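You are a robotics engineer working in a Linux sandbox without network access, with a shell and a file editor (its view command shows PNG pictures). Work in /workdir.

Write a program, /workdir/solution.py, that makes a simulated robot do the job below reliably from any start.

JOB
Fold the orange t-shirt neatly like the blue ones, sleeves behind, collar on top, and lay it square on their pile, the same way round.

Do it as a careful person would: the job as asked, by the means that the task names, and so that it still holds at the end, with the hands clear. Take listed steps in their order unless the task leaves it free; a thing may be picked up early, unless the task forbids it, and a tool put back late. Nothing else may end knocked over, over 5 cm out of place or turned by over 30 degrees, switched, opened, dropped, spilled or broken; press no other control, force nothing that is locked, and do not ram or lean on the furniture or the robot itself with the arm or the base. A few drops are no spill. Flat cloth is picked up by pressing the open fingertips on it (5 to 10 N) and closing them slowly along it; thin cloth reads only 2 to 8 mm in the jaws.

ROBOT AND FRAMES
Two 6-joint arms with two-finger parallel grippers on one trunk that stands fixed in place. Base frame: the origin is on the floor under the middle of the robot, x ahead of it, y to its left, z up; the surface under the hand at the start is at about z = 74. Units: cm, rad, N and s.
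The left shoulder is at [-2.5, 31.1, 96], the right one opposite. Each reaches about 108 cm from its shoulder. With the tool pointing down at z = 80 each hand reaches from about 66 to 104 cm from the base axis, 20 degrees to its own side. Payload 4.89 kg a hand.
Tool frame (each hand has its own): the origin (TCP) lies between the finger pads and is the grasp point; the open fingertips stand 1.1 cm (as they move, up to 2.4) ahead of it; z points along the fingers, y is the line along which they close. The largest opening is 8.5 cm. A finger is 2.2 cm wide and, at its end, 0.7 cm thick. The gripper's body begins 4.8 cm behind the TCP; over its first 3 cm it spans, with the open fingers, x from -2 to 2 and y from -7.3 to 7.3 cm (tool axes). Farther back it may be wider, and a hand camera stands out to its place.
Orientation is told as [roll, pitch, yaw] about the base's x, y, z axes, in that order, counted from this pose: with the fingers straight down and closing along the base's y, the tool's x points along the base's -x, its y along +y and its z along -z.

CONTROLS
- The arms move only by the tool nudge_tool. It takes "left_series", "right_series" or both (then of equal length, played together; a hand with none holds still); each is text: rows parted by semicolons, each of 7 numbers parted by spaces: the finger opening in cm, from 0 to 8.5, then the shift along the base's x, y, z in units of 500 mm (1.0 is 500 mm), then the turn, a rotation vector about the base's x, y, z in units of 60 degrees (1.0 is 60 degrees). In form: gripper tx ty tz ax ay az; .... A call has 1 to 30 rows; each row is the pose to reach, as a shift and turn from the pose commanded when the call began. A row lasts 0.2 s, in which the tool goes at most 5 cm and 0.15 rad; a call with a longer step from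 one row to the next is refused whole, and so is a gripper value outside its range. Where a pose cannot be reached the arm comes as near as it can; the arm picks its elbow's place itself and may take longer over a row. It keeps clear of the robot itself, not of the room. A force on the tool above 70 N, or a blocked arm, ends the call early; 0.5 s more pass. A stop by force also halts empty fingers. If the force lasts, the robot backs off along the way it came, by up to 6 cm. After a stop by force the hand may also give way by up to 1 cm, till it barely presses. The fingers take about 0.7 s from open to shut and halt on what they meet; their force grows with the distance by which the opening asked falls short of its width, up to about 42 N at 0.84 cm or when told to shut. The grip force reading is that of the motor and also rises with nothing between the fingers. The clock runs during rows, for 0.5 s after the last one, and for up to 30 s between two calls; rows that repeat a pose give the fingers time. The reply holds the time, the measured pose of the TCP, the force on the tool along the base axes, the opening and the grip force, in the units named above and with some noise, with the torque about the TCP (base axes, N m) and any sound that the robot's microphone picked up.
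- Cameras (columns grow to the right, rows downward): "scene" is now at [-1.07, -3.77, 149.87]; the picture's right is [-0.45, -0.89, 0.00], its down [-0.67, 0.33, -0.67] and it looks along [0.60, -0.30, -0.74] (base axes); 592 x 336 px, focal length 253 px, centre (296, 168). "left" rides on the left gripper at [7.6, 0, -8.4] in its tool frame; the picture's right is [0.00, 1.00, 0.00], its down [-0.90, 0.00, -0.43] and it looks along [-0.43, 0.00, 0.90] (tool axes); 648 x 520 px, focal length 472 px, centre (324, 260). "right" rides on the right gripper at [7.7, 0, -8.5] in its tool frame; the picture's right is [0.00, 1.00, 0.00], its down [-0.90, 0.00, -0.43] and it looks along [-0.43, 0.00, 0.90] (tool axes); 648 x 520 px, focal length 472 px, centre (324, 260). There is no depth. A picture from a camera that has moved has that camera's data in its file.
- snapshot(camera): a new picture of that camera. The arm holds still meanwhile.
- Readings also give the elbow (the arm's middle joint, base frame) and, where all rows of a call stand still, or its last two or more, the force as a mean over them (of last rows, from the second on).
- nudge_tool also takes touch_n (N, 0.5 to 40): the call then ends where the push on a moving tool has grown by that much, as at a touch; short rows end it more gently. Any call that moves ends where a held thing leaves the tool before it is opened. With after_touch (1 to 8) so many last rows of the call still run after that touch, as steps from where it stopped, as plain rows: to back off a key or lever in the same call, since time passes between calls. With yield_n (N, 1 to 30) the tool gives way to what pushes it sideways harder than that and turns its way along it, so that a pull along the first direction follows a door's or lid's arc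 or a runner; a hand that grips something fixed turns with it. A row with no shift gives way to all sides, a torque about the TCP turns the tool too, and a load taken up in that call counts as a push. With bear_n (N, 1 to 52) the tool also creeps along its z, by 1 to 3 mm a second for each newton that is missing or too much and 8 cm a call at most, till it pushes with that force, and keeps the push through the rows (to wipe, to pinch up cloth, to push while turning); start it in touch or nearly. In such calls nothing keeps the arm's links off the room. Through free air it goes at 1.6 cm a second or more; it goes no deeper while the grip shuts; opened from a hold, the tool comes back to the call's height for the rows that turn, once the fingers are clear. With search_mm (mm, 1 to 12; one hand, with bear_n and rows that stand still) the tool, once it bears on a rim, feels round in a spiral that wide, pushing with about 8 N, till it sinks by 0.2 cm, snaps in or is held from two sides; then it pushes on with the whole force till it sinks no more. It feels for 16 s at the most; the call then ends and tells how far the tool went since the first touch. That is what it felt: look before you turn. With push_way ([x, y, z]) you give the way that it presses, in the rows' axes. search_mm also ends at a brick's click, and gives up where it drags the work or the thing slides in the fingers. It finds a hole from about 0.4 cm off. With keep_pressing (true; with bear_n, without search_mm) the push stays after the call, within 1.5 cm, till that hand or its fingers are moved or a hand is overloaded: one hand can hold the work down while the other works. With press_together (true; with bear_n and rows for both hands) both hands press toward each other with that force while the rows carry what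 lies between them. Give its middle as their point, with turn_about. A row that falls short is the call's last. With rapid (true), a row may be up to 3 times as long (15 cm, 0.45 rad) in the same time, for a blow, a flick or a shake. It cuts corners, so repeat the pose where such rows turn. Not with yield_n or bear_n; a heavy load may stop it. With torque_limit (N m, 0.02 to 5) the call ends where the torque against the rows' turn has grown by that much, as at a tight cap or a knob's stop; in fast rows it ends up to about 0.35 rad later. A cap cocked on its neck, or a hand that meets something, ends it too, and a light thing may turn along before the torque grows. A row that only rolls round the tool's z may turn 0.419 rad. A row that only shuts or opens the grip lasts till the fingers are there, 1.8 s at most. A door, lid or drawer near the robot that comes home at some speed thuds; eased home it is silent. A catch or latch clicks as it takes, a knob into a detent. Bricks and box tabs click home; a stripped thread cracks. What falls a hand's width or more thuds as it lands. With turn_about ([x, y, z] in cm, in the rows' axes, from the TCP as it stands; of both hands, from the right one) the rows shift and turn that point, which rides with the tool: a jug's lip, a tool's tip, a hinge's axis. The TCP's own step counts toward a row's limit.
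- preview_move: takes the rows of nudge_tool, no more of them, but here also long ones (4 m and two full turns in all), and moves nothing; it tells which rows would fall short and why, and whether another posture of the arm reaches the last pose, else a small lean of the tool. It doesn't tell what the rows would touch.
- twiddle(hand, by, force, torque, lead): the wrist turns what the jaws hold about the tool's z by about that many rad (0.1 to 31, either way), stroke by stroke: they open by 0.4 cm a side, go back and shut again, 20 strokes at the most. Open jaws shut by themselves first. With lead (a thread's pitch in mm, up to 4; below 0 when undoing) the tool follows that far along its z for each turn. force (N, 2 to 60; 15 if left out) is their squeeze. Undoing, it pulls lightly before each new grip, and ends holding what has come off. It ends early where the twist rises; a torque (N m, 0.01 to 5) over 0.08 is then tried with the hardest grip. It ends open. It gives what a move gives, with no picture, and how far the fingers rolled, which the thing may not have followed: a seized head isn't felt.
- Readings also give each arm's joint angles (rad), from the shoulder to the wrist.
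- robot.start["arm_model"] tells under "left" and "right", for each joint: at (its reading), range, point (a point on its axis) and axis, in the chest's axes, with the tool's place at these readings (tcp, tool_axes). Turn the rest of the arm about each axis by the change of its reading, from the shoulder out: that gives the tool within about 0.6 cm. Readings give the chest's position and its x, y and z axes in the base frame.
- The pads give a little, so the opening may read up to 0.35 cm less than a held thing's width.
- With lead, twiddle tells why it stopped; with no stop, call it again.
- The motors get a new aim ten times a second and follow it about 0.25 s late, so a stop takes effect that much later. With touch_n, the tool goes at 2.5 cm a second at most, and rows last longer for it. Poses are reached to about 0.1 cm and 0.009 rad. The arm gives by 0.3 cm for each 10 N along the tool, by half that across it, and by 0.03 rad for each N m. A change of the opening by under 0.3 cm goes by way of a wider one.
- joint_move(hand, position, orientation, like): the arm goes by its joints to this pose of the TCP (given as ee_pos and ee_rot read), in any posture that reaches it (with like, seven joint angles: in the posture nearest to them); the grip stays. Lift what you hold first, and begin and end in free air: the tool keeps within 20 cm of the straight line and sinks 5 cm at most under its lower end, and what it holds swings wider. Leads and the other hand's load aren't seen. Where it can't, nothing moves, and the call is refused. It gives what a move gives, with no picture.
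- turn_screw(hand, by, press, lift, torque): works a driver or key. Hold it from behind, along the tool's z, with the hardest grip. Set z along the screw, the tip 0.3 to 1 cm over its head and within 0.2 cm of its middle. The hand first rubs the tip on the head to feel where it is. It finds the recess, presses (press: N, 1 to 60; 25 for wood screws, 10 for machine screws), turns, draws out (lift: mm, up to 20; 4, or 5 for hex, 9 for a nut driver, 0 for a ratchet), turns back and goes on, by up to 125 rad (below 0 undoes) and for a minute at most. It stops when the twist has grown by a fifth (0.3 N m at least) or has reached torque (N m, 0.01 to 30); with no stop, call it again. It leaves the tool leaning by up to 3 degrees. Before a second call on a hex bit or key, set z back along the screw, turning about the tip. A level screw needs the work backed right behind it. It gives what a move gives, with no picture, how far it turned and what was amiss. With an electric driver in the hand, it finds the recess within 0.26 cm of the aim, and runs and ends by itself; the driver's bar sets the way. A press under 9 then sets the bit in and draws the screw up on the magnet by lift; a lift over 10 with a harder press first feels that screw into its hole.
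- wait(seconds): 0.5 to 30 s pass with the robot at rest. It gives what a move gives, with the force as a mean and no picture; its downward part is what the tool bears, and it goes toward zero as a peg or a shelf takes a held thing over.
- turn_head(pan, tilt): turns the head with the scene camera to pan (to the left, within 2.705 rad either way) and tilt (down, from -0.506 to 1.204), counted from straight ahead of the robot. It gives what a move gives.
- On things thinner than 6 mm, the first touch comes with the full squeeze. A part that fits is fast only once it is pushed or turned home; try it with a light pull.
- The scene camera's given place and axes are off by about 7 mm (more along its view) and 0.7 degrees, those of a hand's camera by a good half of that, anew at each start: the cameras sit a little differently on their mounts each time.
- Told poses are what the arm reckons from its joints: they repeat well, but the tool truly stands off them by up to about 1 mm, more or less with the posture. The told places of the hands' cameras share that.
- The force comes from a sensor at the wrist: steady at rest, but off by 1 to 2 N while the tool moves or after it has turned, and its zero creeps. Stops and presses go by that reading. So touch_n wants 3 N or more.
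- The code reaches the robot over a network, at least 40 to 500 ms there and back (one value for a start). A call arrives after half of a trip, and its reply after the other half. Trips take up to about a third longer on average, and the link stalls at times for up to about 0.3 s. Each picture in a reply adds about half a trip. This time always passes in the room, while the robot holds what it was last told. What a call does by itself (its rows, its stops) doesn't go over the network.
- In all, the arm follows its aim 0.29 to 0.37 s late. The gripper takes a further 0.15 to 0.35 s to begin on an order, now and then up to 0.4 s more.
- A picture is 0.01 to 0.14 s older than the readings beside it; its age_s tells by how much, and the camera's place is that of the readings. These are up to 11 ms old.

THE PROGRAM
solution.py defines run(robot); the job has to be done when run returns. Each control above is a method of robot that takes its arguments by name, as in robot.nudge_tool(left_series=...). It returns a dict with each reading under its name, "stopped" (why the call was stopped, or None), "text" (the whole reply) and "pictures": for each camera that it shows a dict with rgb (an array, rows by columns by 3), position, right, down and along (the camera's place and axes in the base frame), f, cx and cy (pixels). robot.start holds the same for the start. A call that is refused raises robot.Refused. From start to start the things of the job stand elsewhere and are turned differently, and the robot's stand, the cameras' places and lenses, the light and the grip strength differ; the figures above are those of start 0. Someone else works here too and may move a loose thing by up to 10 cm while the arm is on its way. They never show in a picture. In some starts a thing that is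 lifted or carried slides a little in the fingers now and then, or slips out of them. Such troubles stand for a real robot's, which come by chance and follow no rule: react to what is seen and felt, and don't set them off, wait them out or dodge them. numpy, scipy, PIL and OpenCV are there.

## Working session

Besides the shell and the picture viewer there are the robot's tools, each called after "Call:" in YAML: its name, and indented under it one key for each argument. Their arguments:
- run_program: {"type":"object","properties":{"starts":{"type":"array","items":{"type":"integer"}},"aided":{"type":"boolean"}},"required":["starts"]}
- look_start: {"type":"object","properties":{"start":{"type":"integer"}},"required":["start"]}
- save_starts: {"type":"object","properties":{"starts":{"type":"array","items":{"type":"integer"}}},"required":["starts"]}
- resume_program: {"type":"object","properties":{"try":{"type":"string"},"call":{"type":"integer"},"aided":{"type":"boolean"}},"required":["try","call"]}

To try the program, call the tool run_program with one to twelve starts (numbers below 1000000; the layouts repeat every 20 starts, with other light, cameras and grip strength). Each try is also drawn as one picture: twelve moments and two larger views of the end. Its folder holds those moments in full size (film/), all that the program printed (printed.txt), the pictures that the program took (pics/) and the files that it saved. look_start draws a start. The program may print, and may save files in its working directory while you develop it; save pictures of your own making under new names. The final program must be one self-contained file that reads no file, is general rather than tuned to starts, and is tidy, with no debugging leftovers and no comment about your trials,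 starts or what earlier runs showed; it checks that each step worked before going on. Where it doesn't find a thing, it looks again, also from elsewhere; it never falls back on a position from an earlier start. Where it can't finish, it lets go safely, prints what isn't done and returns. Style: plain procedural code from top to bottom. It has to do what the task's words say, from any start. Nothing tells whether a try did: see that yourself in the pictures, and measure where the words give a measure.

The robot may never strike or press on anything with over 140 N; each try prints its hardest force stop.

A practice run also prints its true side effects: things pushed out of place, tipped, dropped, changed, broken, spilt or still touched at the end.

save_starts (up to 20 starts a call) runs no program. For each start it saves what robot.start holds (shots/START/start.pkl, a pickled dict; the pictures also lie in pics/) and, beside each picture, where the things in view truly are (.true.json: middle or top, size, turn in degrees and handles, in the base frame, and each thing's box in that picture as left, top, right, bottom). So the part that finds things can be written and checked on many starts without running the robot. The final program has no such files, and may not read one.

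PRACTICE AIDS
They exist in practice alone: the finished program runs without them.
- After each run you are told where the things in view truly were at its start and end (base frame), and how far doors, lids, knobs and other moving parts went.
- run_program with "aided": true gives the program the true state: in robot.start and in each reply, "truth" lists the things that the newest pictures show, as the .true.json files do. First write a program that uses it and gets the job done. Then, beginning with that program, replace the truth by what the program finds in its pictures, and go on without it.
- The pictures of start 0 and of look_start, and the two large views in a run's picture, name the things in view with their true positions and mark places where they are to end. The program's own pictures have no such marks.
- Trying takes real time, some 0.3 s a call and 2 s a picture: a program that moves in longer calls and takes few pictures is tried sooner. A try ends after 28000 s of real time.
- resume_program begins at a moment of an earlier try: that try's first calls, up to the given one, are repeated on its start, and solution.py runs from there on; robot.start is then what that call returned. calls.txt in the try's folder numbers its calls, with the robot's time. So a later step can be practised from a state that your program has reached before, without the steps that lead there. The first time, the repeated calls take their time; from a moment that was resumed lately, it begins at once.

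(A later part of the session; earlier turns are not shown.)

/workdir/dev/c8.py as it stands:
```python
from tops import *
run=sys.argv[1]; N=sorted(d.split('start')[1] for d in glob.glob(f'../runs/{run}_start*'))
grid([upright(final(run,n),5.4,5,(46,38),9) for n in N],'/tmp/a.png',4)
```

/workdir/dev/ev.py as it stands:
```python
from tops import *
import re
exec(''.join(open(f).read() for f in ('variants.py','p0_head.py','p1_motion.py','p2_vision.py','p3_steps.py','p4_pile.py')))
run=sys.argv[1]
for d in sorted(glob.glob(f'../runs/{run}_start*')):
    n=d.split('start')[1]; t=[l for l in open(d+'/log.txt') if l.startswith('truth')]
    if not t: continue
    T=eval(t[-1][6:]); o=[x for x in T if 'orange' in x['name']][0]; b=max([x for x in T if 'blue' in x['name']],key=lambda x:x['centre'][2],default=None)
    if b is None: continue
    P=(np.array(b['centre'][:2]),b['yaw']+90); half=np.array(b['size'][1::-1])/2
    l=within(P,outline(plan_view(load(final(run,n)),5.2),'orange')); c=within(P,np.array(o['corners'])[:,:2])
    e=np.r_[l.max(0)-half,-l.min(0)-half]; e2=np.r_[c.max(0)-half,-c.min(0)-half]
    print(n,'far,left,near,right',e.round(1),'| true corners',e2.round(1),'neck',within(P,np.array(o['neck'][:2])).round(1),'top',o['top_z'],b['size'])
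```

Call:
run_program:
  starts: [140,141,142,143,144,145,146,147,148,149,150,151]
  aided: true

```text
start 140: the program ran to its end; ended at 227 s after 86 calls; force stops 0; side effects: none; picture: runs/034_start140/film.png
truly, at the start (base frame, cm): orange t-shirt middle [54.3, -30.1, 78.4], its own corners (two of the hem, then the upper outer ends) [[44.9, -29.7, 74.4], [55.6, -28.4, 74.2], [44.6, -41.8, 75.2], [48.3, -23.3, 74.1]], the middle of its top edge [64.9, -34.8, 74.4], 12% lying open; green rag middle [67.7, 2.6, 76.1], its own corners [[68.2, 8.7, 74.2], [59.5, 5.1, 74.2], [75.1, 4.7, 76.4], [77.9, 3.9, 74.1]], 24% lying open
truly, at the end (base frame, cm): orange t-shirt middle [49.5, -89.5, 79.2], its own corners (two of the hem, then the upper outer ends) [[61.0, -83.4, 78.6], [63.5, -90.0, 78.7], [56.2, -84.3, 78.9], [56.8, -94.2, 79.3]], the middle of its top edge [67.9, -87.1, 78.1], 28% lying open; rusty roadside barrier middle [65.5, 31.3, 75.2], turned -86.0 degrees; folded blue t-shirt middle [51.9, -89.4, 76.9], turned -82.0 degrees
The shirt lies folded on the pile.

start 141: the program ran to its end; ended at 211 s after 86 calls; force stops 0; side effects: none; picture: runs/034_start141/film.png
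truly, at the start (base frame, cm): orange t-shirt middle [49.5, -25.3, 78.4], its own corners (two of the hem, then the upper outer ends) [[40.5, -22.5, 74.4], [51.2, -23.9, 74.2], [37.2, -34.1, 75.2], [45.4, -17.1, 74.1]], the middle of its top edge [58.5, -32.5, 74.4], 12% lying open; green rag middle [67.7, 7.6, 76.1], its own corners [[68.1, 13.7, 74.2], [59.5, 10.1, 74.2], [75.1, 9.7, 76.4], [77.9, 8.9, 74.1]], 24% lying open; folded blue t-shirt middle [51.0, -82.7, 76.9], turned -86.0 degrees; folded blue t-shirt middle [52.6, -81.7, 74.9], turned -88.0 degrees
truly, at the end (base frame, cm): orange t-shirt middle [48.8, -82.7, 79.1], its own corners (two of the hem, then the upper outer ends) [[61.9, -80.8, 79.6], [62.3, -87.5, 78.9], [56.3, -82.0, 78.8], [55.5, -89.2, 79.2]], the middle of its top edge [66.9, -80.5, 78.1], 27% lying open; folded blue t-shirt middle [50.5, -82.3, 76.9], turned -88.0 degrees; rusty roadside barrier middle [65.5, 36.3, 75.2], turned -86.0 degrees
The shirt lies folded on the pile.

start 142: the program ran to its end; ended at 219 s after 86 calls; force stops 0; side effects: none; picture: runs/034_start142/film.png
truly, at the start (base frame, cm): orange t-shirt middle [59.8, -34.7, 78.4], its own corners (two of the hem, then the upper outer ends) [[50.4, -35.8, 74.5], [60.9, -32.8, 74.2], [52.1, -47.8, 75.2], [52.8, -28.9, 74.1]], the middle of its top edge [71.0, -37.7, 74.4], 12% lying open; green rag middle [72.7, 2.6, 76.1], its own corners [[73.2, 8.7, 74.2], [64.5, 5.1, 74.2], [80.1, 4.7, 76.4], [82.9, 3.9, 74.1]], 24% lying open
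truly, at the end (base frame, cm): orange t-shirt middle [55.8, -85.1, 79.2], its own corners (two of the hem, then the upper outer ends) [[68.0, -86.5, 78.8], [66.1, -88.4, 79.2], [64.4, -84.1, 79.3], [61.5, -92.0, 80.0]], the middle of its top edge [74.6, -86.9, 78.1], 28% lying open; folded blue t-shirt middle [57.0, -85.3, 76.9], turned -94.0 degrees
The shirt lies folded on the pile.

start 143: the program ran to its end; ended at 211 s after 86 calls; force stops 0; side effects: none; picture: runs/034_start143/film.png
truly, at the start (base frame, cm): orange t-shirt middle [52.2, -22.6, 78.4], its own corners (two of the hem, then the upper outer ends) [[42.8, -21.7, 74.4], [53.6, -20.9, 74.2], [42.0, -33.8, 75.2], [46.5, -15.5, 74.1]], the middle of its top edge [62.5, -27.8, 74.4], 12% lying open; green rag middle [62.7, 7.6, 76.1], its own corners [[63.1, 13.7, 74.2], [54.5, 10.1, 74.2], [70.1, 9.7, 76.4], [72.9, 8.9, 74.1]], 24% lying open; rusty roadside barrier middle [60.5, 36.3, 75.2], turned -86.0 degrees
truly, at the end (base frame, cm): orange t-shirt middle [46.0, -84.5, 79.2], its own corners (two of the hem, then the upper outer ends) [[57.3, -86.1, 78.8], [56.9, -90.5, 78.9], [53.7, -85.1, 79.1], [52.4, -91.7, 79.3]], the middle of its top edge [65.9, -86.4, 78.1], 29% lying open; rusty roadside barrier middle [60.5, 36.3, 75.2], turned -86.0 degrees; green rag middle [62.7, 7.6, 76.0], its own corners [[63.1, 13.8, 74.2], [54.5, 10.1, 74.2], [71.8, 8.6, 76.2], [72.9, 9.6, 74.1]], 25% lying open; folded blue t-shirt middle [47.7, -83.9, 76.9], turned -94.0 degrees
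The shirt lies folded on the pile.

start 144: the program ran to its end; ended at 205 s after 86 calls; force stops 0; side effects: none; picture: runs/034_start144/film.png
truly, at the start (base frame, cm): orange t-shirt middle [47.0, -30.1, 78.4], its own corners (two of the hem, then the upper outer ends) [[37.7, -31.8, 74.4], [47.9, -28.1, 74.2], [40.1, -43.7, 75.2], [39.6, -24.8, 74.1]], the middle of its top edge [58.3, -32.3, 74.4], 12% lying open; folded blue t-shirt middle [42.5, -80.8, 76.9], turned -79.0 degrees; folded blue t-shirt middle [43.8, -79.5, 74.9], turned -81.0 degrees; green rag middle [57.7, 7.6, 76.1], its own corners [[58.2, 13.6, 74.2], [49.5, 10.1, 74.2], [65.2, 9.7, 76.4], [67.9, 8.8, 74.1]], 24% lying open
truly, at the end (base frame, cm): orange t-shirt middle [40.5, -80.8, 79.1], its own corners (two of the hem, then the upper outer ends) [[51.3, -76.8, 78.8], [52.4, -82.5, 78.9], [47.4, -76.5, 78.9], [49.5, -85.5, 79.3]], the middle of its top edge [59.5, -76.0, 78.1], 30% lying open; rusty roadside barrier middle [55.5, 36.3, 75.2], turned -86.0 degrees; green rag middle [57.7, 7.6, 76.1], its own corners [[58.2, 13.6, 74.2], [49.5, 10.1, 74.2], [65.2, 9.7, 76.4], [67.9, 8.8, 74.1]], 24% lying open; folded blue t-shirt middle [42.2, -80.9, 76.9], turned -80.0 degrees
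The shirt lies folded on the pile.

start 145: the program ran to its end; ended at 200 s after 86 calls; force stops 0; side effects: none; picture: runs/034_start145/film.png
truly, at the start (base frame, cm): orange t-shirt middle [54.7, -27.7, 78.4], its own corners (two of the hem, then the upper outer ends) [[45.3, -27.3, 74.4], [56.0, -26.0, 74.2], [45.0, -39.4, 75.2], [48.7, -20.9, 74.1]], the middle of its top edge [65.3, -32.4, 74.4], 12% lying open; green rag middle [67.7, 12.6, 76.1], its own corners [[68.1, 18.7, 74.2], [59.5, 15.1, 74.2], [75.1, 14.7, 76.4], [77.9, 13.9, 74.1]], 24% lying open; folded blue t-shirt middle [53.6, -69.4, 76.9], turned -100.0 degrees; folded blue t-shirt middle [55.1, -69.2, 74.9], turned -102.0 degrees
truly, at the end (base frame, cm): orange t-shirt middle [50.4, -69.2, 79.1], its own corners (two of the hem, then the upper outer ends) [[62.5, -69.4, 78.8], [60.6, -74.5, 78.8], [60.0, -67.7, 78.9], [56.3, -77.7, 79.6]], the middle of its top edge [69.6, -71.3, 78.1], 28% lying open; folded blue t-shirt middle [52.4, -69.0, 76.9], turned -101.0 degrees; green rag middle [67.8, 12.6, 76.0], its own corners [[68.3, 18.8, 74.2], [59.5, 15.1, 74.3], [76.8, 13.6, 76.3], [78.0, 14.5, 74.1]], 25% lying open
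The shirt lies folded on the pile.

start 146: the program ran to its end; ended at 212 s after 86 calls; force stops 0; side effects: none; picture: runs/034_start146/film.png
truly, at the start (base frame, cm): orange t-shirt middle [57.8, -27.4, 78.4], its own corners (two of the hem, then the upper outer ends) [[48.5, -25.7, 74.4], [59.3, -25.8, 74.2], [46.6, -37.7, 75.2], [52.8, -19.8, 74.1]], the middle of its top edge [67.6, -33.4, 74.4], 12% lying open; green rag middle [72.7, 7.6, 76.1], its own corners [[73.1, 13.7, 74.2], [64.5, 10.1, 74.2], [80.1, 9.7, 76.4], [82.9, 8.9, 74.1]], 24% lying open; folded blue t-shirt middle [59.0, -81.5, 76.9], turned -101.0 degrees; folded blue t-shirt middle [60.5, -81.2, 74.9], turned -104.0 degrees
truly, at the end (base frame, cm): orange t-shirt middle [56.5, -81.0, 79.2], its own corners (two of the hem, then the upper outer ends) [[68.6, -80.2, 78.5], [69.5, -86.3, 78.7], [65.5, -81.7, 79.2], [63.5, -87.2, 80.3]], the middle of its top edge [74.1, -84.4, 78.1], 28% lying open; folded blue t-shirt middle [58.1, -81.3, 76.9], turned -101.0 degrees
The shirt lies folded on the pile.

start 147: the program ran to its end; ended at 233 s after 86 calls; force stops 0; side effects: none; picture: runs/034_start147/film.png
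truly, at the start (base frame, cm): orange t-shirt middle [60.4, -31.0, 78.4], its own corners (two of the hem, then the upper outer ends) [[51.1, -32.7, 74.4], [61.2, -29.0, 74.2], [53.6, -44.6, 75.2], [53.0, -25.7, 74.1]], the middle of its top edge [71.7, -33.2, 74.4], 12% lying open; green rag middle [67.7, 7.6, 76.1], its own corners [[68.1, 13.7, 74.2], [59.5, 10.1, 74.2], [75.1, 9.7, 76.4], [77.9, 8.9, 74.1]], 24% lying open; folded blue t-shirt middle [52.7, -82.2, 76.9], turned -99.0 degrees; folded blue t-shirt middle [54.3, -82.1, 74.9], turned -102.0 degrees
truly, at the end (base frame, cm): orange t-shirt middle [49.7, -81.7, 79.2], its own corners (two of the hem, then the upper outer ends) [[62.3, -81.5, 78.3], [59.9, -89.4, 79.4], [55.7, -82.9, 78.9], [56.6, -89.7, 79.4]], the middle of its top edge [69.0, -84.6, 78.1], 30% lying open; folded blue t-shirt middle [51.4, -81.7, 76.9], turned -100.0 degrees; rusty roadside barrier middle [65.5, 36.3, 75.2], turned -86.0 degrees
The shirt lies folded on the pile.

start 148: the program ran to its end; ended at 219 s after 86 calls; force stops 0; side effects: none; picture: runs/034_start148/film.png
truly, at the start (base frame, cm): orange t-shirt middle [48.2, -32.2, 78.4], its own corners (two of the hem, then the upper outer ends) [[38.8, -33.2, 74.4], [49.2, -30.3, 74.2], [40.3, -45.2, 75.2], [41.2, -26.3, 74.1]], the middle of its top edge [59.3, -35.3, 74.4], 12% lying open; green rag middle [57.7, 7.6, 76.1], its own corners [[58.1, 13.7, 74.2], [49.5, 10.1, 74.2], [65.1, 9.7, 76.4], [67.9, 8.9, 74.1]], 24% lying open
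truly, at the end (base frame, cm): orange t-shirt middle [39.5, -84.5, 79.1], its own corners (two of the hem, then the upper outer ends) [[52.9, -83.4, 79.1], [51.0, -89.4, 78.7], [46.8, -86.4, 78.4], [45.7, -91.3, 79.7]], the middle of its top edge [58.6, -83.7, 78.1], 29% lying open; rusty roadside barrier middle [55.5, 36.3, 75.2], turned -86.0 degrees; green rag middle [57.7, 7.6, 76.1], its own corners [[58.2, 13.7, 74.2], [49.5, 10.1, 74.2], [65.1, 9.7, 76.4], [67.9, 8.9, 74.1]], 24% lying open; folded blue t-shirt middle [41.0, -84.5, 76.9], turned -96.0 degrees
The shirt lies folded on the pile.

start 149: the program ran to its end; ended at 81 s after 29 calls; force stops 0; side effects: work tee is still touched; picture: runs/034_start149/film.png
truly, at the start (base frame, cm): orange t-shirt middle [56.2, -40.0, 78.4], its own corners (two of the hem, then the upper outer ends) [[47.0, -38.2, 74.4], [57.8, -38.4, 74.2], [45.0, -50.2, 75.2], [51.3, -32.3, 74.1]], the middle of its top edge [66.0, -46.1, 74.4], 12% lying open; green rag middle [67.7, -7.4, 76.1], its own corners [[68.2, -1.3, 74.2], [59.5, -4.9, 74.2], [75.2, -5.3, 76.4], [77.9, -6.1, 74.1]], 24% lying open
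truly, at the end (base frame, cm): orange t-shirt middle [68.1, -44.7, 74.9], its own corners (two of the hem, then the upper outer ends) [[68.0, -24.2, 75.4], [54.6, -33.3, 75.7], [75.8, -81.0, 74.9], [39.7, -29.1, 74.4]], the middle of its top edge [55.0, -63.0, 74.5], 52% lying open; folded blue t-shirt middle [55.1, -99.6, 74.9], turned -107.0 degrees; folded blue t-shirt middle [53.6, -100.2, 76.9], turned -105.0 degrees
The shirt lies folded on the pile.

start 150: the program ran to its end; ended at 222 s after 86 calls; force stops 0; side effects: none; picture: runs/034_start150/film.png
truly, at the start (base frame, cm): orange t-shirt middle [53.4, -35.3, 78.4], its own corners (two of the hem, then the upper outer ends) [[44.0, -34.5, 74.5], [54.8, -33.6, 74.2], [43.3, -46.6, 75.2], [47.6, -28.2, 74.1]], the middle of its top edge [63.8, -40.4, 74.4], 12% lying open; folded blue t-shirt middle [47.0, -80.5, 76.9], turned -100.0 degrees; folded blue t-shirt middle [48.5, -80.4, 74.9], turned -102.0 degrees; green rag middle [62.7, 2.6, 76.1], its own corners [[63.2, 8.7, 74.2], [54.5, 5.1, 74.2], [70.1, 4.7, 76.4], [72.9, 3.9, 74.1]], 24% lying open
truly, at the end (base frame, cm): orange t-shirt middle [44.3, -79.2, 79.3], its own corners (two of the hem, then the upper outer ends) [[55.9, -71.4, 78.7], [53.9, -85.6, 79.0], [50.3, -81.3, 78.4], [51.3, -86.8, 80.2]], the middle of its top edge [63.3, -83.9, 78.1], 29% lying open; rusty roadside barrier middle [60.5, 31.3, 75.2], turned -86.0 degrees; folded blue t-shirt middle [45.9, -79.9, 76.9], turned -101.0 degrees
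The shirt lies folded on the pile.

start 151: the program ran to its end; ended at 211 s after 86 calls; force stops 0; side effects: none; picture: runs/034_start151/film.png
truly, at the start (base frame, cm): orange t-shirt middle [53.6, -43.1, 78.4], its own corners (two of the hem, then the upper outer ends) [[44.1, -43.5, 74.4], [54.7, -41.2, 74.2], [45.0, -55.6, 75.2], [47.0, -36.8, 74.1]], the middle of its top edge [64.5, -46.8, 74.4], 12% lying open; green rag middle [62.7, -2.4, 76.1], its own corners [[63.2, 3.7, 74.2], [54.5, 0.1, 74.2], [70.2, -0.3, 76.4], [72.9, -1.1, 74.1]], 24% lying open
truly, at the end (base frame, cm): orange t-shirt middle [44.7, -90.3, 79.1], its own corners (two of the hem, then the upper outer ends) [[56.1, -84.0, 78.7], [56.5, -90.9, 79.1], [51.9, -84.4, 78.8], [50.8, -95.1, 79.3]], the middle of its top edge [64.4, -88.6, 78.1], 29% lying open; rusty roadside barrier middle [60.5, 26.3, 75.2], turned -86.0 degrees; folded blue t-shirt middle [46.9, -90.0, 76.9], turned -85.0 degrees
The shirt lies folded on the pile.
```

```bash
cd /workdir; cp dev/final_030.py solution.py; ls runs | tail -3
```

```text
034_start149
034_start150
034_start151
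```

```bash
cd /workdir; cut -c1-220 runs/034_start149/log.txt; cat runs/034_start149/trace.txt | tail -8; for n in 140 141 142 143 144 145 146 147 148 149 150 151; do python3 - $n <<'E'
import sys
out=[]
for l in open(f'runs/034_start{sys.argv[1]}/trace.txt'):
    t,rest=l.split(' ',1); p=rest.split('|')
    for h,s in zip('LR',p):
        o,w,g=map(float,s.split()[:3])
        if o==0 and w>0.08:
            e=(h,round(w,1),round(g/4)*4)
            if e not in [x[:3] for x in out[-3:]]: out.append(e+(t,w,g))
print(sys.argv[1],' '.join('%s%.0f:%.2f/%.0f'%(e[0],float(e[3]),e[4],e[5]) for e in out))
E
done; cd dev; python3 ev.py 034; python3 c8.py 034
```

```text
[    8   7.2] survey         L [40.0, 24.1, 106.0] 8.51 [-0.5, -0.3, -0.2] R [50.4, -93.1, 118.0] 8.51 [-0.5, 1.1, -0.1] 30.0 -125.0 -13.4 [53.1, -100.2] -15.2 35.7 27.7
[   13  11.6] collar         L [40.1, 24.0, 106.0] 8.51 [-0.3, -0.5, -0.9] R [38.0, -36.1, 144.6] 8.51 [0.3, -0.3, -0.6] [60.2, -50.8] -66.4 17.4 422.0 False
[   83  22.3] pinch          L [40.1, 24.0, 106.0] 8.51 [-0.1, 0.0, -1.2] R [48.4, -50.0, 74.2] 0.78 [2.9, 0.0, 5.0] -0.6
[  275  31.6] trail          L [46.9, -14.5, 104.0] 8.51 [-1.6, -0.8, -2.2] R [51.9, -68.4, 121.8] 0.70 [0.7, -0.7, -2.3] [4.6, -23.7]
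[  408  41.1] pinch          L [56.6, -41.6, 74.5] 0.59 [-1.4, -1.5, 7.0] R [51.9, -68.4, 121.8] 0.70 [0.7, -0.4, -2.3] -2.0
[  483  45.1] lifted         L [29.9, -9.3, 121.4] 0.41 [-1.9, -0.7, -2.6] R [30.1, -75.4, 122.0] 0.70 [1.6, -0.3, -1.6]
[  522  47.9] diagonal       L [29.8, -6.0, 121.4] 0.41 [-0.5, -2.7, -0.7] R [30.1, -78.8, 121.9] 0.70 [-0.5, 2.0, -0.5] 72.8
[  667  60.5] collar         L [40.1, 24.0, 106.0] 8.47 [1.4, 0.0, 1.4] R [37.9, -36.1, 144.6] 8.51 [-1.5, 0.9, 0.6] [50.9, -65.1] -138.1 2.0 1909.3 False
[  751  72.4] pinch          L [48.6, -54.3, 74.9] 0.18 [-0.8, 0.4, 9.6] R [72.1, -73.2, 74.3] 0.55 [-4.3, 0.0, 9.5] 1.5
[  786  74.8] tried          L [49.3, -53.4, 77.7] 0.18 [0.2, -0.8, -0.2] R [72.7, -72.4, 77.4] 0.48 [0.4, 0.3, -0.5]
clock: 80.4 left_ee_pos: [45.87, -54.11, 87.0] left_ee_rot: [-0.031, -0.796, -0.817] left_contact_force: [0.3, 0.1, -0.3] left_moment: [-0.02, 0.03, -0.04] left_width: 5.99 left_grip_force: 0.1 left_joint angles: [1.086,
ution.py", line 685, in take_shoulders
    pinch({hand: (on(collar, shoulder_edge(across) - 65 - bite, across + aside), collar[1] + 180, -60)
    ~~~~~^^^^^^^^^^^^^^^^^^^^^^^^^^^^^^^^^^^^^^^^^^^^^^^^^^^^^^^^^^^^^^^^^^^^^^^^^^^^^^^^^^^^^^^^^^^^^
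           for hand, across in empty.items()}, opening=2 * bite - 2)
           ^^^^^^^^^^^^^^^^^^^^^^^^^^^^^^^^^^^^^^^^^^^^^^^^^^^^^^^^^
  File "solution.py", line 224, in pinch
    travel({hand: poses[:2] for hand, poses in ways.items()}, rest=2)
    ~~~~~~^^^^^^^^^^^^^^^^^^^^^^^^^^^^^^^^^^^^^^^^^^^^^^^^^^^^^^^^^^^
  File "solution.py", line 199, in travel
    raise Trouble(f"the {hand} hand fell short")
<run_path>.Trouble: the left hand fell short

[  861  80.4] trouble        L [47.0, -55.4, 85.3] 5.99 [0.3, 0.1, -0.3] R [72.7, -72.4, 77.4] 0.48 [0.5, 0.2, 0.1]
60.5 8.5 8.47 0.1 [1.4, 0.0, 1.4] | 8.5 8.51 0.2 [-1.5, 0.9, 0.6] | [] 
66.6 4.8 4.81 0.0 [0.1, 0.9, 0.8] | 4.8 4.81 0.0 [-3.3, 2.1, 1.5] | [] 
68.1 4.8 4.81 0.0 [0.5, 0.6, 1.2] | 4.8 4.81 0.2 [-3.2, 1.7, 1.5] | [] 
72.4 0.0 0.18 30.1 [-0.8, 0.4, 9.6] | 0.0 0.55 4.3 [-4.3, 0.0, 9.5] | ['bear_n'] 
74.8 0.0 0.18 29.2 [0.2, -0.8, -0.2] | 0.0 0.48 2.9 [0.4, 0.3, -0.5] | ['touch_n'] 
76.1 0.0 0.18 30.2 [0.6, 0.0, -0.2] | 0.0 0.48 2.8 [0.2, 0.6, -0.1] | [] 
78.5 4.0 4.00 0.0 [0.3, -0.4, 0.0] | 0.0 0.48 2.3 [0.3, -0.2, 0.0] | [] 
80.4 6.0 5.99 0.1 [0.3, 0.1, -0.3] | 0.0 0.48 3.1 [0.5, 0.2, 0.1] | [] 
140 R21:0.76/6 R28:0.72/4 L39:0.68/8 L70:0.29/11 R70:0.40/41 L79:0.25/11 R105:0.29/41 L108:0.29/13 L140:0.87/13 R140:0.68/17 L147:0.80/11
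141 R19:0.90/19 R27:0.82/18 L38:0.62/18 L66:0.59/6 R66:0.55/6 L68:0.59/5 R68:0.51/5 L81:0.51/4 R94:0.55/5 R99:0.35/28 L102:0.43/28 L132:0.66/16 R132:0.74/11 L140:0.62/16 R140:0.70/10 R175:0.62/23 R179:0.59/22
142 R20:0.72/17 L38:0.84/11 L43:0.72/6 L51:0.68/6 R51:0.68/15 L70:0.24/33 R70:0.36/33 R98:0.60/10 L137:0.68/13 R137:0.60/24 R181:0.68/6 R184:0.65/5
143 R19:0.76/10 R26:0.73/9 R27:0.73/10 L36:0.73/19 L64:0.43/3 R64:0.40/4 L66:0.23/24 R92:0.49/5 L130:0.59/15 R130:0.69/18 R137:0.63/17 R173:0.76/9 R176:0.69/8
144 R19:0.68/26 L36:0.79/6 L40:0.76/5 L64:0.29/30 R64:0.43/7 L72:0.29/30 R92:0.61/4 R97:0.32/32 L100:0.29/30 L101:0.29/29 L129:0.76/11 R129:0.68/23 L136:0.72/10 R136:0.61/21 L138:0.72/10 R168:0.76/6 R172:0.72/5
145 R18:0.68/34 R25:0.68/33 L36:0.59/8 L62:0.49/6 R62:0.49/4 L64:0.43/4 R64:0.32/41 L70:0.29/41 R88:0.49/4 L123:0.65/31 R123:0.72/15 R131:0.65/13 R165:0.85/9 R168:0.79/6
146 R19:0.65/29 R26:0.59/27 L37:0.59/25 L65:0.29/35 R65:0.52/4 R67:0.36/35 R78:0.32/35 L82:0.29/35 R92:0.56/5 L98:0.23/35 R98:0.36/35 L129:0.72/8 R129:0.76/11 L136:0.65/5 R136:0.72/8 R176:0.72/13
147 R22:0.68/31 R37:0.68/30 L41:0.88/9 L45:0.81/8 R45:0.68/30 L47:0.75/5 L52:0.72/6 R52:0.68/30 L70:0.52/6 R70:0.52/7 L73:0.33/34 R73:0.52/6 R101:0.44/34 L142:0.64/24 R142:0.72/9 R188:0.60/16 R191:0.44/35
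148 R21:0.72/19 R34:0.68/18 L38:0.64/6 L42:0.60/5 R42:0.68/19 R67:0.48/4 L69:0.32/24 R69:0.28/23 R96:0.40/22 L135:0.68/9 R135:0.84/18 L142:0.60/8 R142:0.68/15 R178:0.64/7 R181:0.44/23
149 R22:0.78/14 R29:0.70/12 L41:0.59/4 L45:0.41/30 L48:0.41/29 R48:0.70/13 L72:0.18/30 R72:0.55/4 L75:0.18/29 R75:0.48/3 L76:0.18/30
150 R21:0.68/23 L39:0.76/7 L43:0.68/5 L68:0.24/28 R68:0.28/27 R97:0.72/5 R102:0.36/28 L106:0.24/27 L137:0.68/22 R137:0.80/22 L144:0.64/20 R144:0.68/20 R182:0.60/22 R185:0.52/19
151 R21:0.59/29 L38:0.70/30 L42:0.66/29 L66:0.27/7 R66:0.27/45 L68:0.27/6 R95:0.47/5 L101:0.27/6 R101:0.31/44 L105:0.27/6 L133:0.51/10 R133:0.70/30 R175:0.74/18 R178:0.70/16
140 far,left,near,right [-2.1  1.   0.8 -0.5] | true corners [-3.9 -1.3 -0.7 -1.2] neck [16.2  0.1] top 81.6 [28.6, 37.2, 2.0]
141 far,left,near,right [-0.8 -0.6 -0.7  0. ] | true corners [-3.9 -1.1 -1.5  0.4] neck [16.5  1.2] top 82.0 [28.6, 37.2, 2.0]
142 far,left,near,right [ 0.3 -0.2 -0.2 -0.3] | true corners [-1.  -1.  -0.8 -1.9] neck [17.7 -0.4] top 81.6 [28.6, 37.2, 2.0]
143 far,left,near,right [ 0.  -1.2  1.1  0.6] | true corners [-1.7 -0.9 -0.2 -0.3] neck [18.3 -1.2] top 81.4 [28.6, 37.2, 2.0]
144 far,left,near,right [-0.1  0.2 -0.   0.5] | true corners [-2.3  0.2 -1.6 -0.3] neck [17.9  1.8] top 81.7 [28.6, 37.2, 2.0]
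145 far,left,near,right [-0.4 -0.7  0.4  0.1] | true corners [-3.6 -0.7 -0.1 -0.2] neck [17.3  1. ] top 81.2 [28.6, 37.2, 2.0]
147 far,left,near,right [ 0.4 -0.   0.1  0.7] | true corners [-2.1  0.  -0.7  1.1] neck [17.8  0.2] top 81.9 [28.6, 37.2, 2.0]
148 far,left,near,right [-0.6  0.3 -0.1  1.1] | true corners [-3.3 -0.2 -1.4  1. ] neck [17.4  2.6] top 81.4 [28.6, 37.2, 2.0]
150 far,left,near,right [0.8 0.5 0.6 0.2] | true corners [-1.5  0.4 -0.1 -0.4] neck [17.8 -0.6] top 81.9 [28.6, 37.2, 2.0]
151 far,left,near,right [-0.5 -0.   0.5  0.9] | true corners [-2.7 -1.4 -0.4 -0.4] neck [17.6 -0.1] top 81.5 [28.6, 37.2, 2.0]
```

View /tmp/a.png

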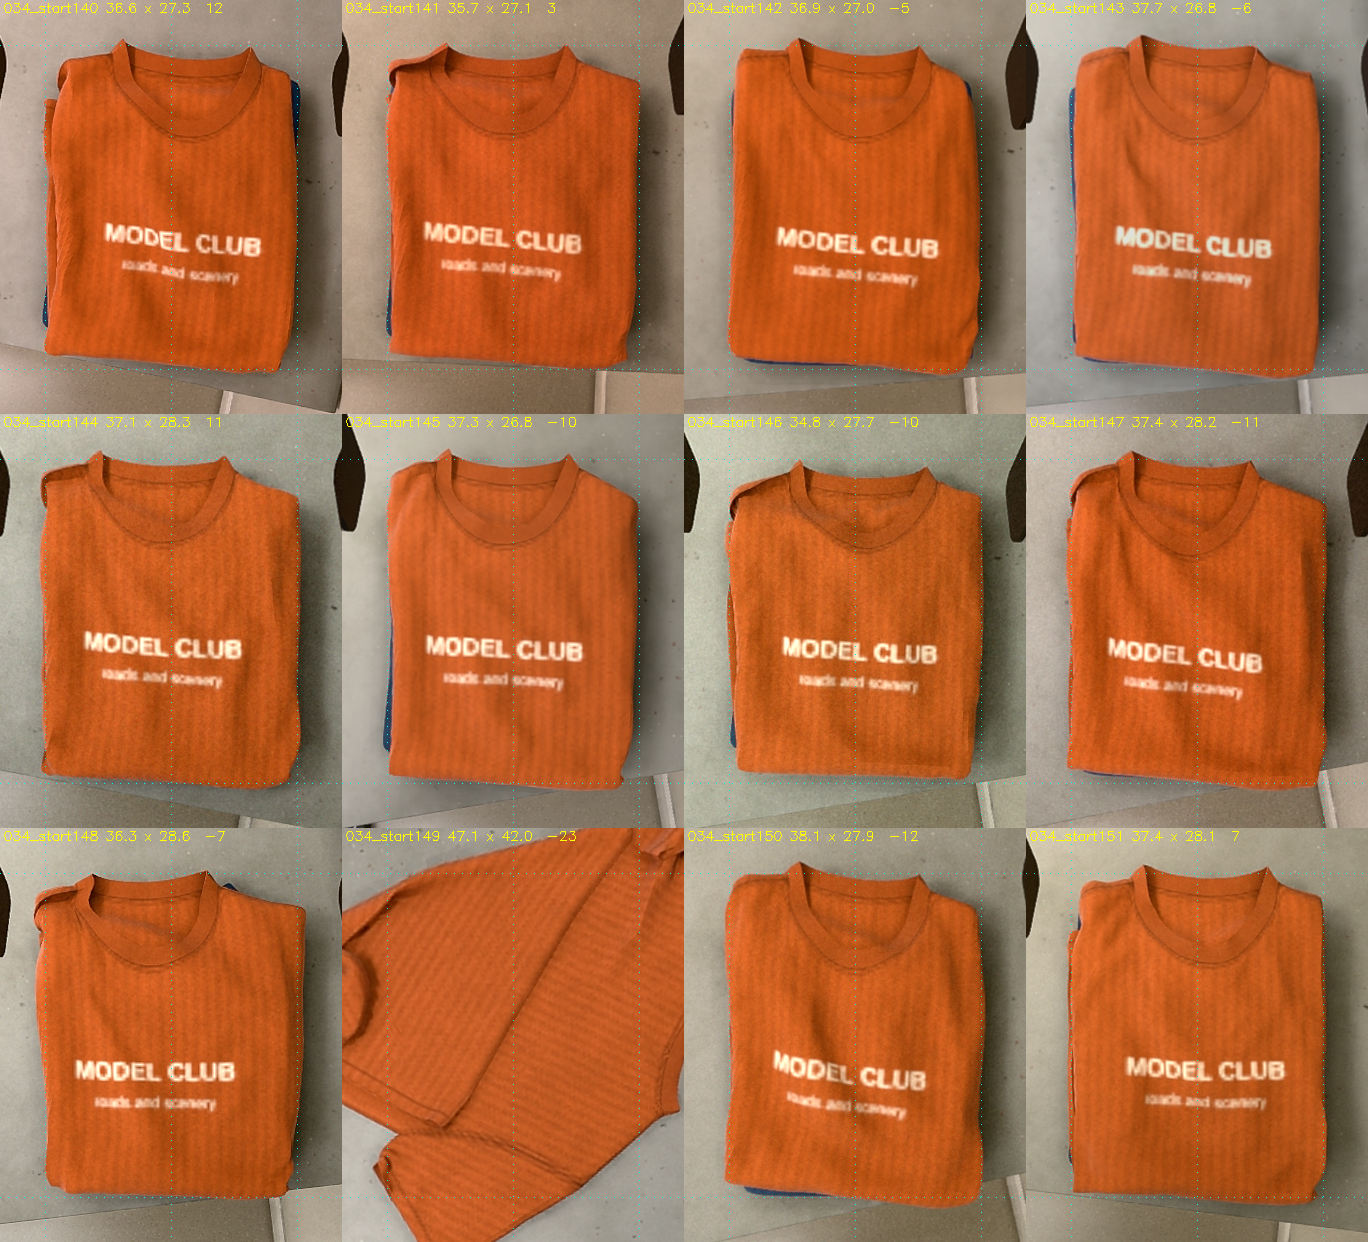

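```bash
cd /workdir; grep "^clock" runs/034_start149/log.txt; sed -n '/^def travel/,/^def force_zero/p' dev/p1_motion.py; cat dev/x_pv.py | head -40; ls runs/034_start149/pics; grep -h "tried" runs/029_start*/log.txt runs/034_start*/log.txt | awk '{print}' | cut -c1-130
```

```text
clock: 80.4 left_ee_pos: [45.87, -54.11, 87.0] left_ee_rot: [-0.031, -0.796, -0.817] left_contact_force: [0.3, 0.1, -0.3] left_moment: [-0.02, 0.03, -0.04] left_width: 5.99 left_grip_force: 0.1 left_joint angles: [1.086, 1.346, 0.0, 0.447, 2.576, 1.73, 0.19] left_elbow: [24.7, 5.03, 105.5] left hand [46.2, -55.0, 78.3]
def travel(ways, step=4.6, rest=0, **options):
    """Move the hands in step through their lists of poses, in straight lines."""
    rows = {hand: [pose_of(hand)] for hand in ways}
    for i in range(max(map(len, ways.values()))):
        legs = {}
        for hand, poses in ways.items():
            (tip, turn, opening), goal = rows[hand][-1], poses[min(i, len(poses) - 1)]
            legs[hand] = (tip, turn, goal[0] - tip, (goal[1] * turn.inv()).as_rotvec(),
                          opening if goal[2] is None else goal[2])
        count = max(1 + int(max(np.linalg.norm(leg[2]) / step, np.linalg.norm(leg[3]) / 0.14)) for leg in legs.values())
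        for hand, (tip, turn, shift, twist, opening) in legs.items():
            rows[hand] += [(tip + part * shift, Rotation.from_rotvec(part * twist) * turn, opening)
                           for part in np.arange(1, count + 1) / count]
    for hand in ways:
        now["opening"][hand] = rows[hand][-1][2]
    play({hand: poses[1:] + poses[-1:] * rest for hand, poses in rows.items()}, **options)
    for hand in ways:
        if not options and np.linalg.norm(tip_of(hand) - rows[hand][-1][0]) > 4:
            note(now["reading"]["text"][:300].replace('\n', ' '), rows[hand][-1][0])
            raise Trouble(f"the {hand} hand fell short")


def force_zero(*hands):

def run(robot):
    start = robot.start
    now.update(robot=robot, reading=start, opening={hand: 8.5 for hand in HANDS},
               base={hand: np.add(start["chest position"], start["arm_model"][hand]["point"][0]) for hand in HANDS})
    room["shelf"] = 87
    together({"left": pose("left", (51.3, -14), 22, -32.5, 6), "right": pose("right", (67.5, -46.4), 22, -32.5, 6)})
    first = True
    for L, angle in (((51.3, -36.0), 57.5), ((48.5, -46.5), 64), ((51, -42), 66), ((50, -32), 54), ((52, -22), 49)):
      for lean in (0, 8, 16):
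        out = []
        for span in (16, 17.5, 19.3, 21, 23):
            L = np.array(L); R = L + span * way(angle - 90)
            rows = {"left": [pose("left", L, h, angle - 90, 6) for h in (18, 10, 3, 0.5)],
                    "right": [pose("right", R, h, angle - 90, 6, lean, angle + 90) for h in (18, 10, 3, 0.5)]}
            r = robot.preview_move(**{h + '_series': series(pose_of(h), rows[h]) for h in HANDS})
            if first and span == 19.3: note(r['text']); first = False
            note(L, angle, lean, span, r['text'][:230].replace('\n', ' '))
000_left.json
000_left.png
000_right.json
000_right.png
000_scene.json
000_scene.png
002_right.json
002_right.png
005_right.json
005_right.png
007_right.json
007_right.png
016_left.json
016_left.png
030_right.json
030_right.png
041_scene.json
041_scene.png
[  897  67.1] tried          L [57.9, -38.1, 77.3] 0.39 [1.2, 0.1, 0.4] R [80.5, -60.3, 77.3] 0.45 [0.1, 0.3, -0.7]
[  874  79.6] tried          L [57.6, -35.3, 77.3] 0.36 [0.7, 0.5, -0.8] R [80.9, -57.2, 77.1] 0.32 [0.1, 0.0, -0.1]
[  791  68.5] tried          L [59.8, -43.1, 77.4] 0.24 [0.9, 0.2, -0.6] R [83.5, -63.5, 77.2] 0.37 [0.1, 0.2, -0.5]
[  801  70.4] tried          L [43.8, -36.5, 77.5] 0.28 [-0.7, 0.6, -1.0] R [68.3, -57.2, 77.2] 0.35 [0.0, 0.2, -0.3]
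[  852  73.8] tried          L [54.4, -30.1, 77.2] 0.25 [0.1, 0.1, -1.2] R [78.0, -51.8, 77.3] 0.29 [-1.1, 0.3, -0.7]
[  776  65.5] tried          L [45.1, -35.7, 77.4] 0.32 [0.1, 0.1, 0.0] R [68.2, -57.8, 77.4] 0.32 [-0.3, 0.4, 0.0]
[  785  75.5] tried          L [53.6, -43.3, 77.4] 0.16 [-0.2, 0.0, -0.3] R [76.6, -65.3, 77.2] 0.24 [0.1, 0.2, -0.5]
[  933  75.5] tried          L [66.6, -32.8, 77.4] 0.55 [0.1, 0.5, -0.5] R [91.2, -53.4, 77.3] 0.44 [-0.3, 0.4, 0.7]
[  816  76.1] tried          L [61.3, -43.2, 76.8] 0.21 [-0.3, 0.3, -0.3] R [84.1, -64.8, 77.3] 0.36 [0.2, 0.2, -0.4]
[  882  68.5] tried          L [59.6, -37.8, 77.1] 0.27 [0.1, -0.2, -0.3] R [79.7, -62.8, 77.4] 0.27 [0.3, 0.0, -0.7]
[  835  73.7] tried          L [53.3, -35.7, 77.3] 0.31 [0.7, 0.2, -0.3] R [76.0, -58.0, 77.3] 0.28 [0.3, 0.4, -0.3]
[  809  67.6] tried          L [51.0, -42.1, 77.0] 0.61 [-0.9, 0.2, 0.1] R [74.9, -62.7, 77.4] 0.35 [-0.4, 0.0, -0.6]
[  808  72.2] tried          L [54.6, -39.3, 77.3] 0.29 [0.4, 0.0, -0.6] R [77.5, -61.1, 77.4] 0.40 [0.4, -0.1, -0.2]
[  821  68.0] tried          L [57.1, -36.2, 77.0] 0.59 [-0.5, 0.2, -0.3] R [81.6, -56.4, 77.3] 0.51 [0.0, -0.1, -1.2]
[  792  72.7] tried          L [60.0, -40.3, 77.4] 0.24 [0.7, 0.0, 0.0] R [83.4, -61.1, 77.1] 0.36 [0.2, -0.1, 0.0]
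[  741  66.5] tried          L [50.6, -34.8, 77.4] 0.23 [0.4, -0.4, -0.2] R [73.2, -57.9, 77.4] 0.40 [-0.1, 0.4, -0.5]
[  751  66.3] tried          L [45.9, -35.0, 77.2] 0.29 [0.5, -0.5, -0.3] R [69.3, -57.5, 77.4] 0.43 [-0.6, 0.8, -0.3]
[  840  64.0] tried          L [54.3, -28.8, 77.3] 0.43 [-0.9, -0.4, 0.2] R [78.2, -50.5, 77.3] 0.32 [0.1, 0.4, -0.7]
[  791  66.8] tried          L [60.3, -36.2, 77.3] 0.29 [0.4, -0.3, 0.1] R [84.0, -56.5, 77.3] 0.36 [-0.1, 0.1, -0.5]
[  848  72.9] tried          L [58.7, -31.0, 76.9] 0.33 [0.9, 0.2, -0.2] R [81.7, -53.7, 77.4] 0.52 [0.2, 0.6, 0.0]
[  749  69.0] tried          L [45.3, -34.7, 77.3] 0.32 [0.4, 0.2, 0.1] R [69.6, -56.2, 77.4] 0.28 [0.5, 0.8, -1.2]
[  786  74.8] tried          L [49.3, -53.4, 77.7] 0.18 [0.2, -0.8, -0.2] R [72.7, -72.4, 77.4] 0.48 [0.4, 0.3, -0.5]
[  753  70.7] tried          L [49.6, -41.3, 77.3] 0.24 [0.9, -0.2, -0.4] R [73.7, -62.2, 77.3] 0.28 [0.2, 0.9, -0.1]
[  766  68.4] tried          L [50.0, -46.3, 77.3] 0.27 [-0.5, 0.3, -0.9] R [73.8, -66.3, 77.4] 0.27 [-0.1, 0.4, 0.0]
```

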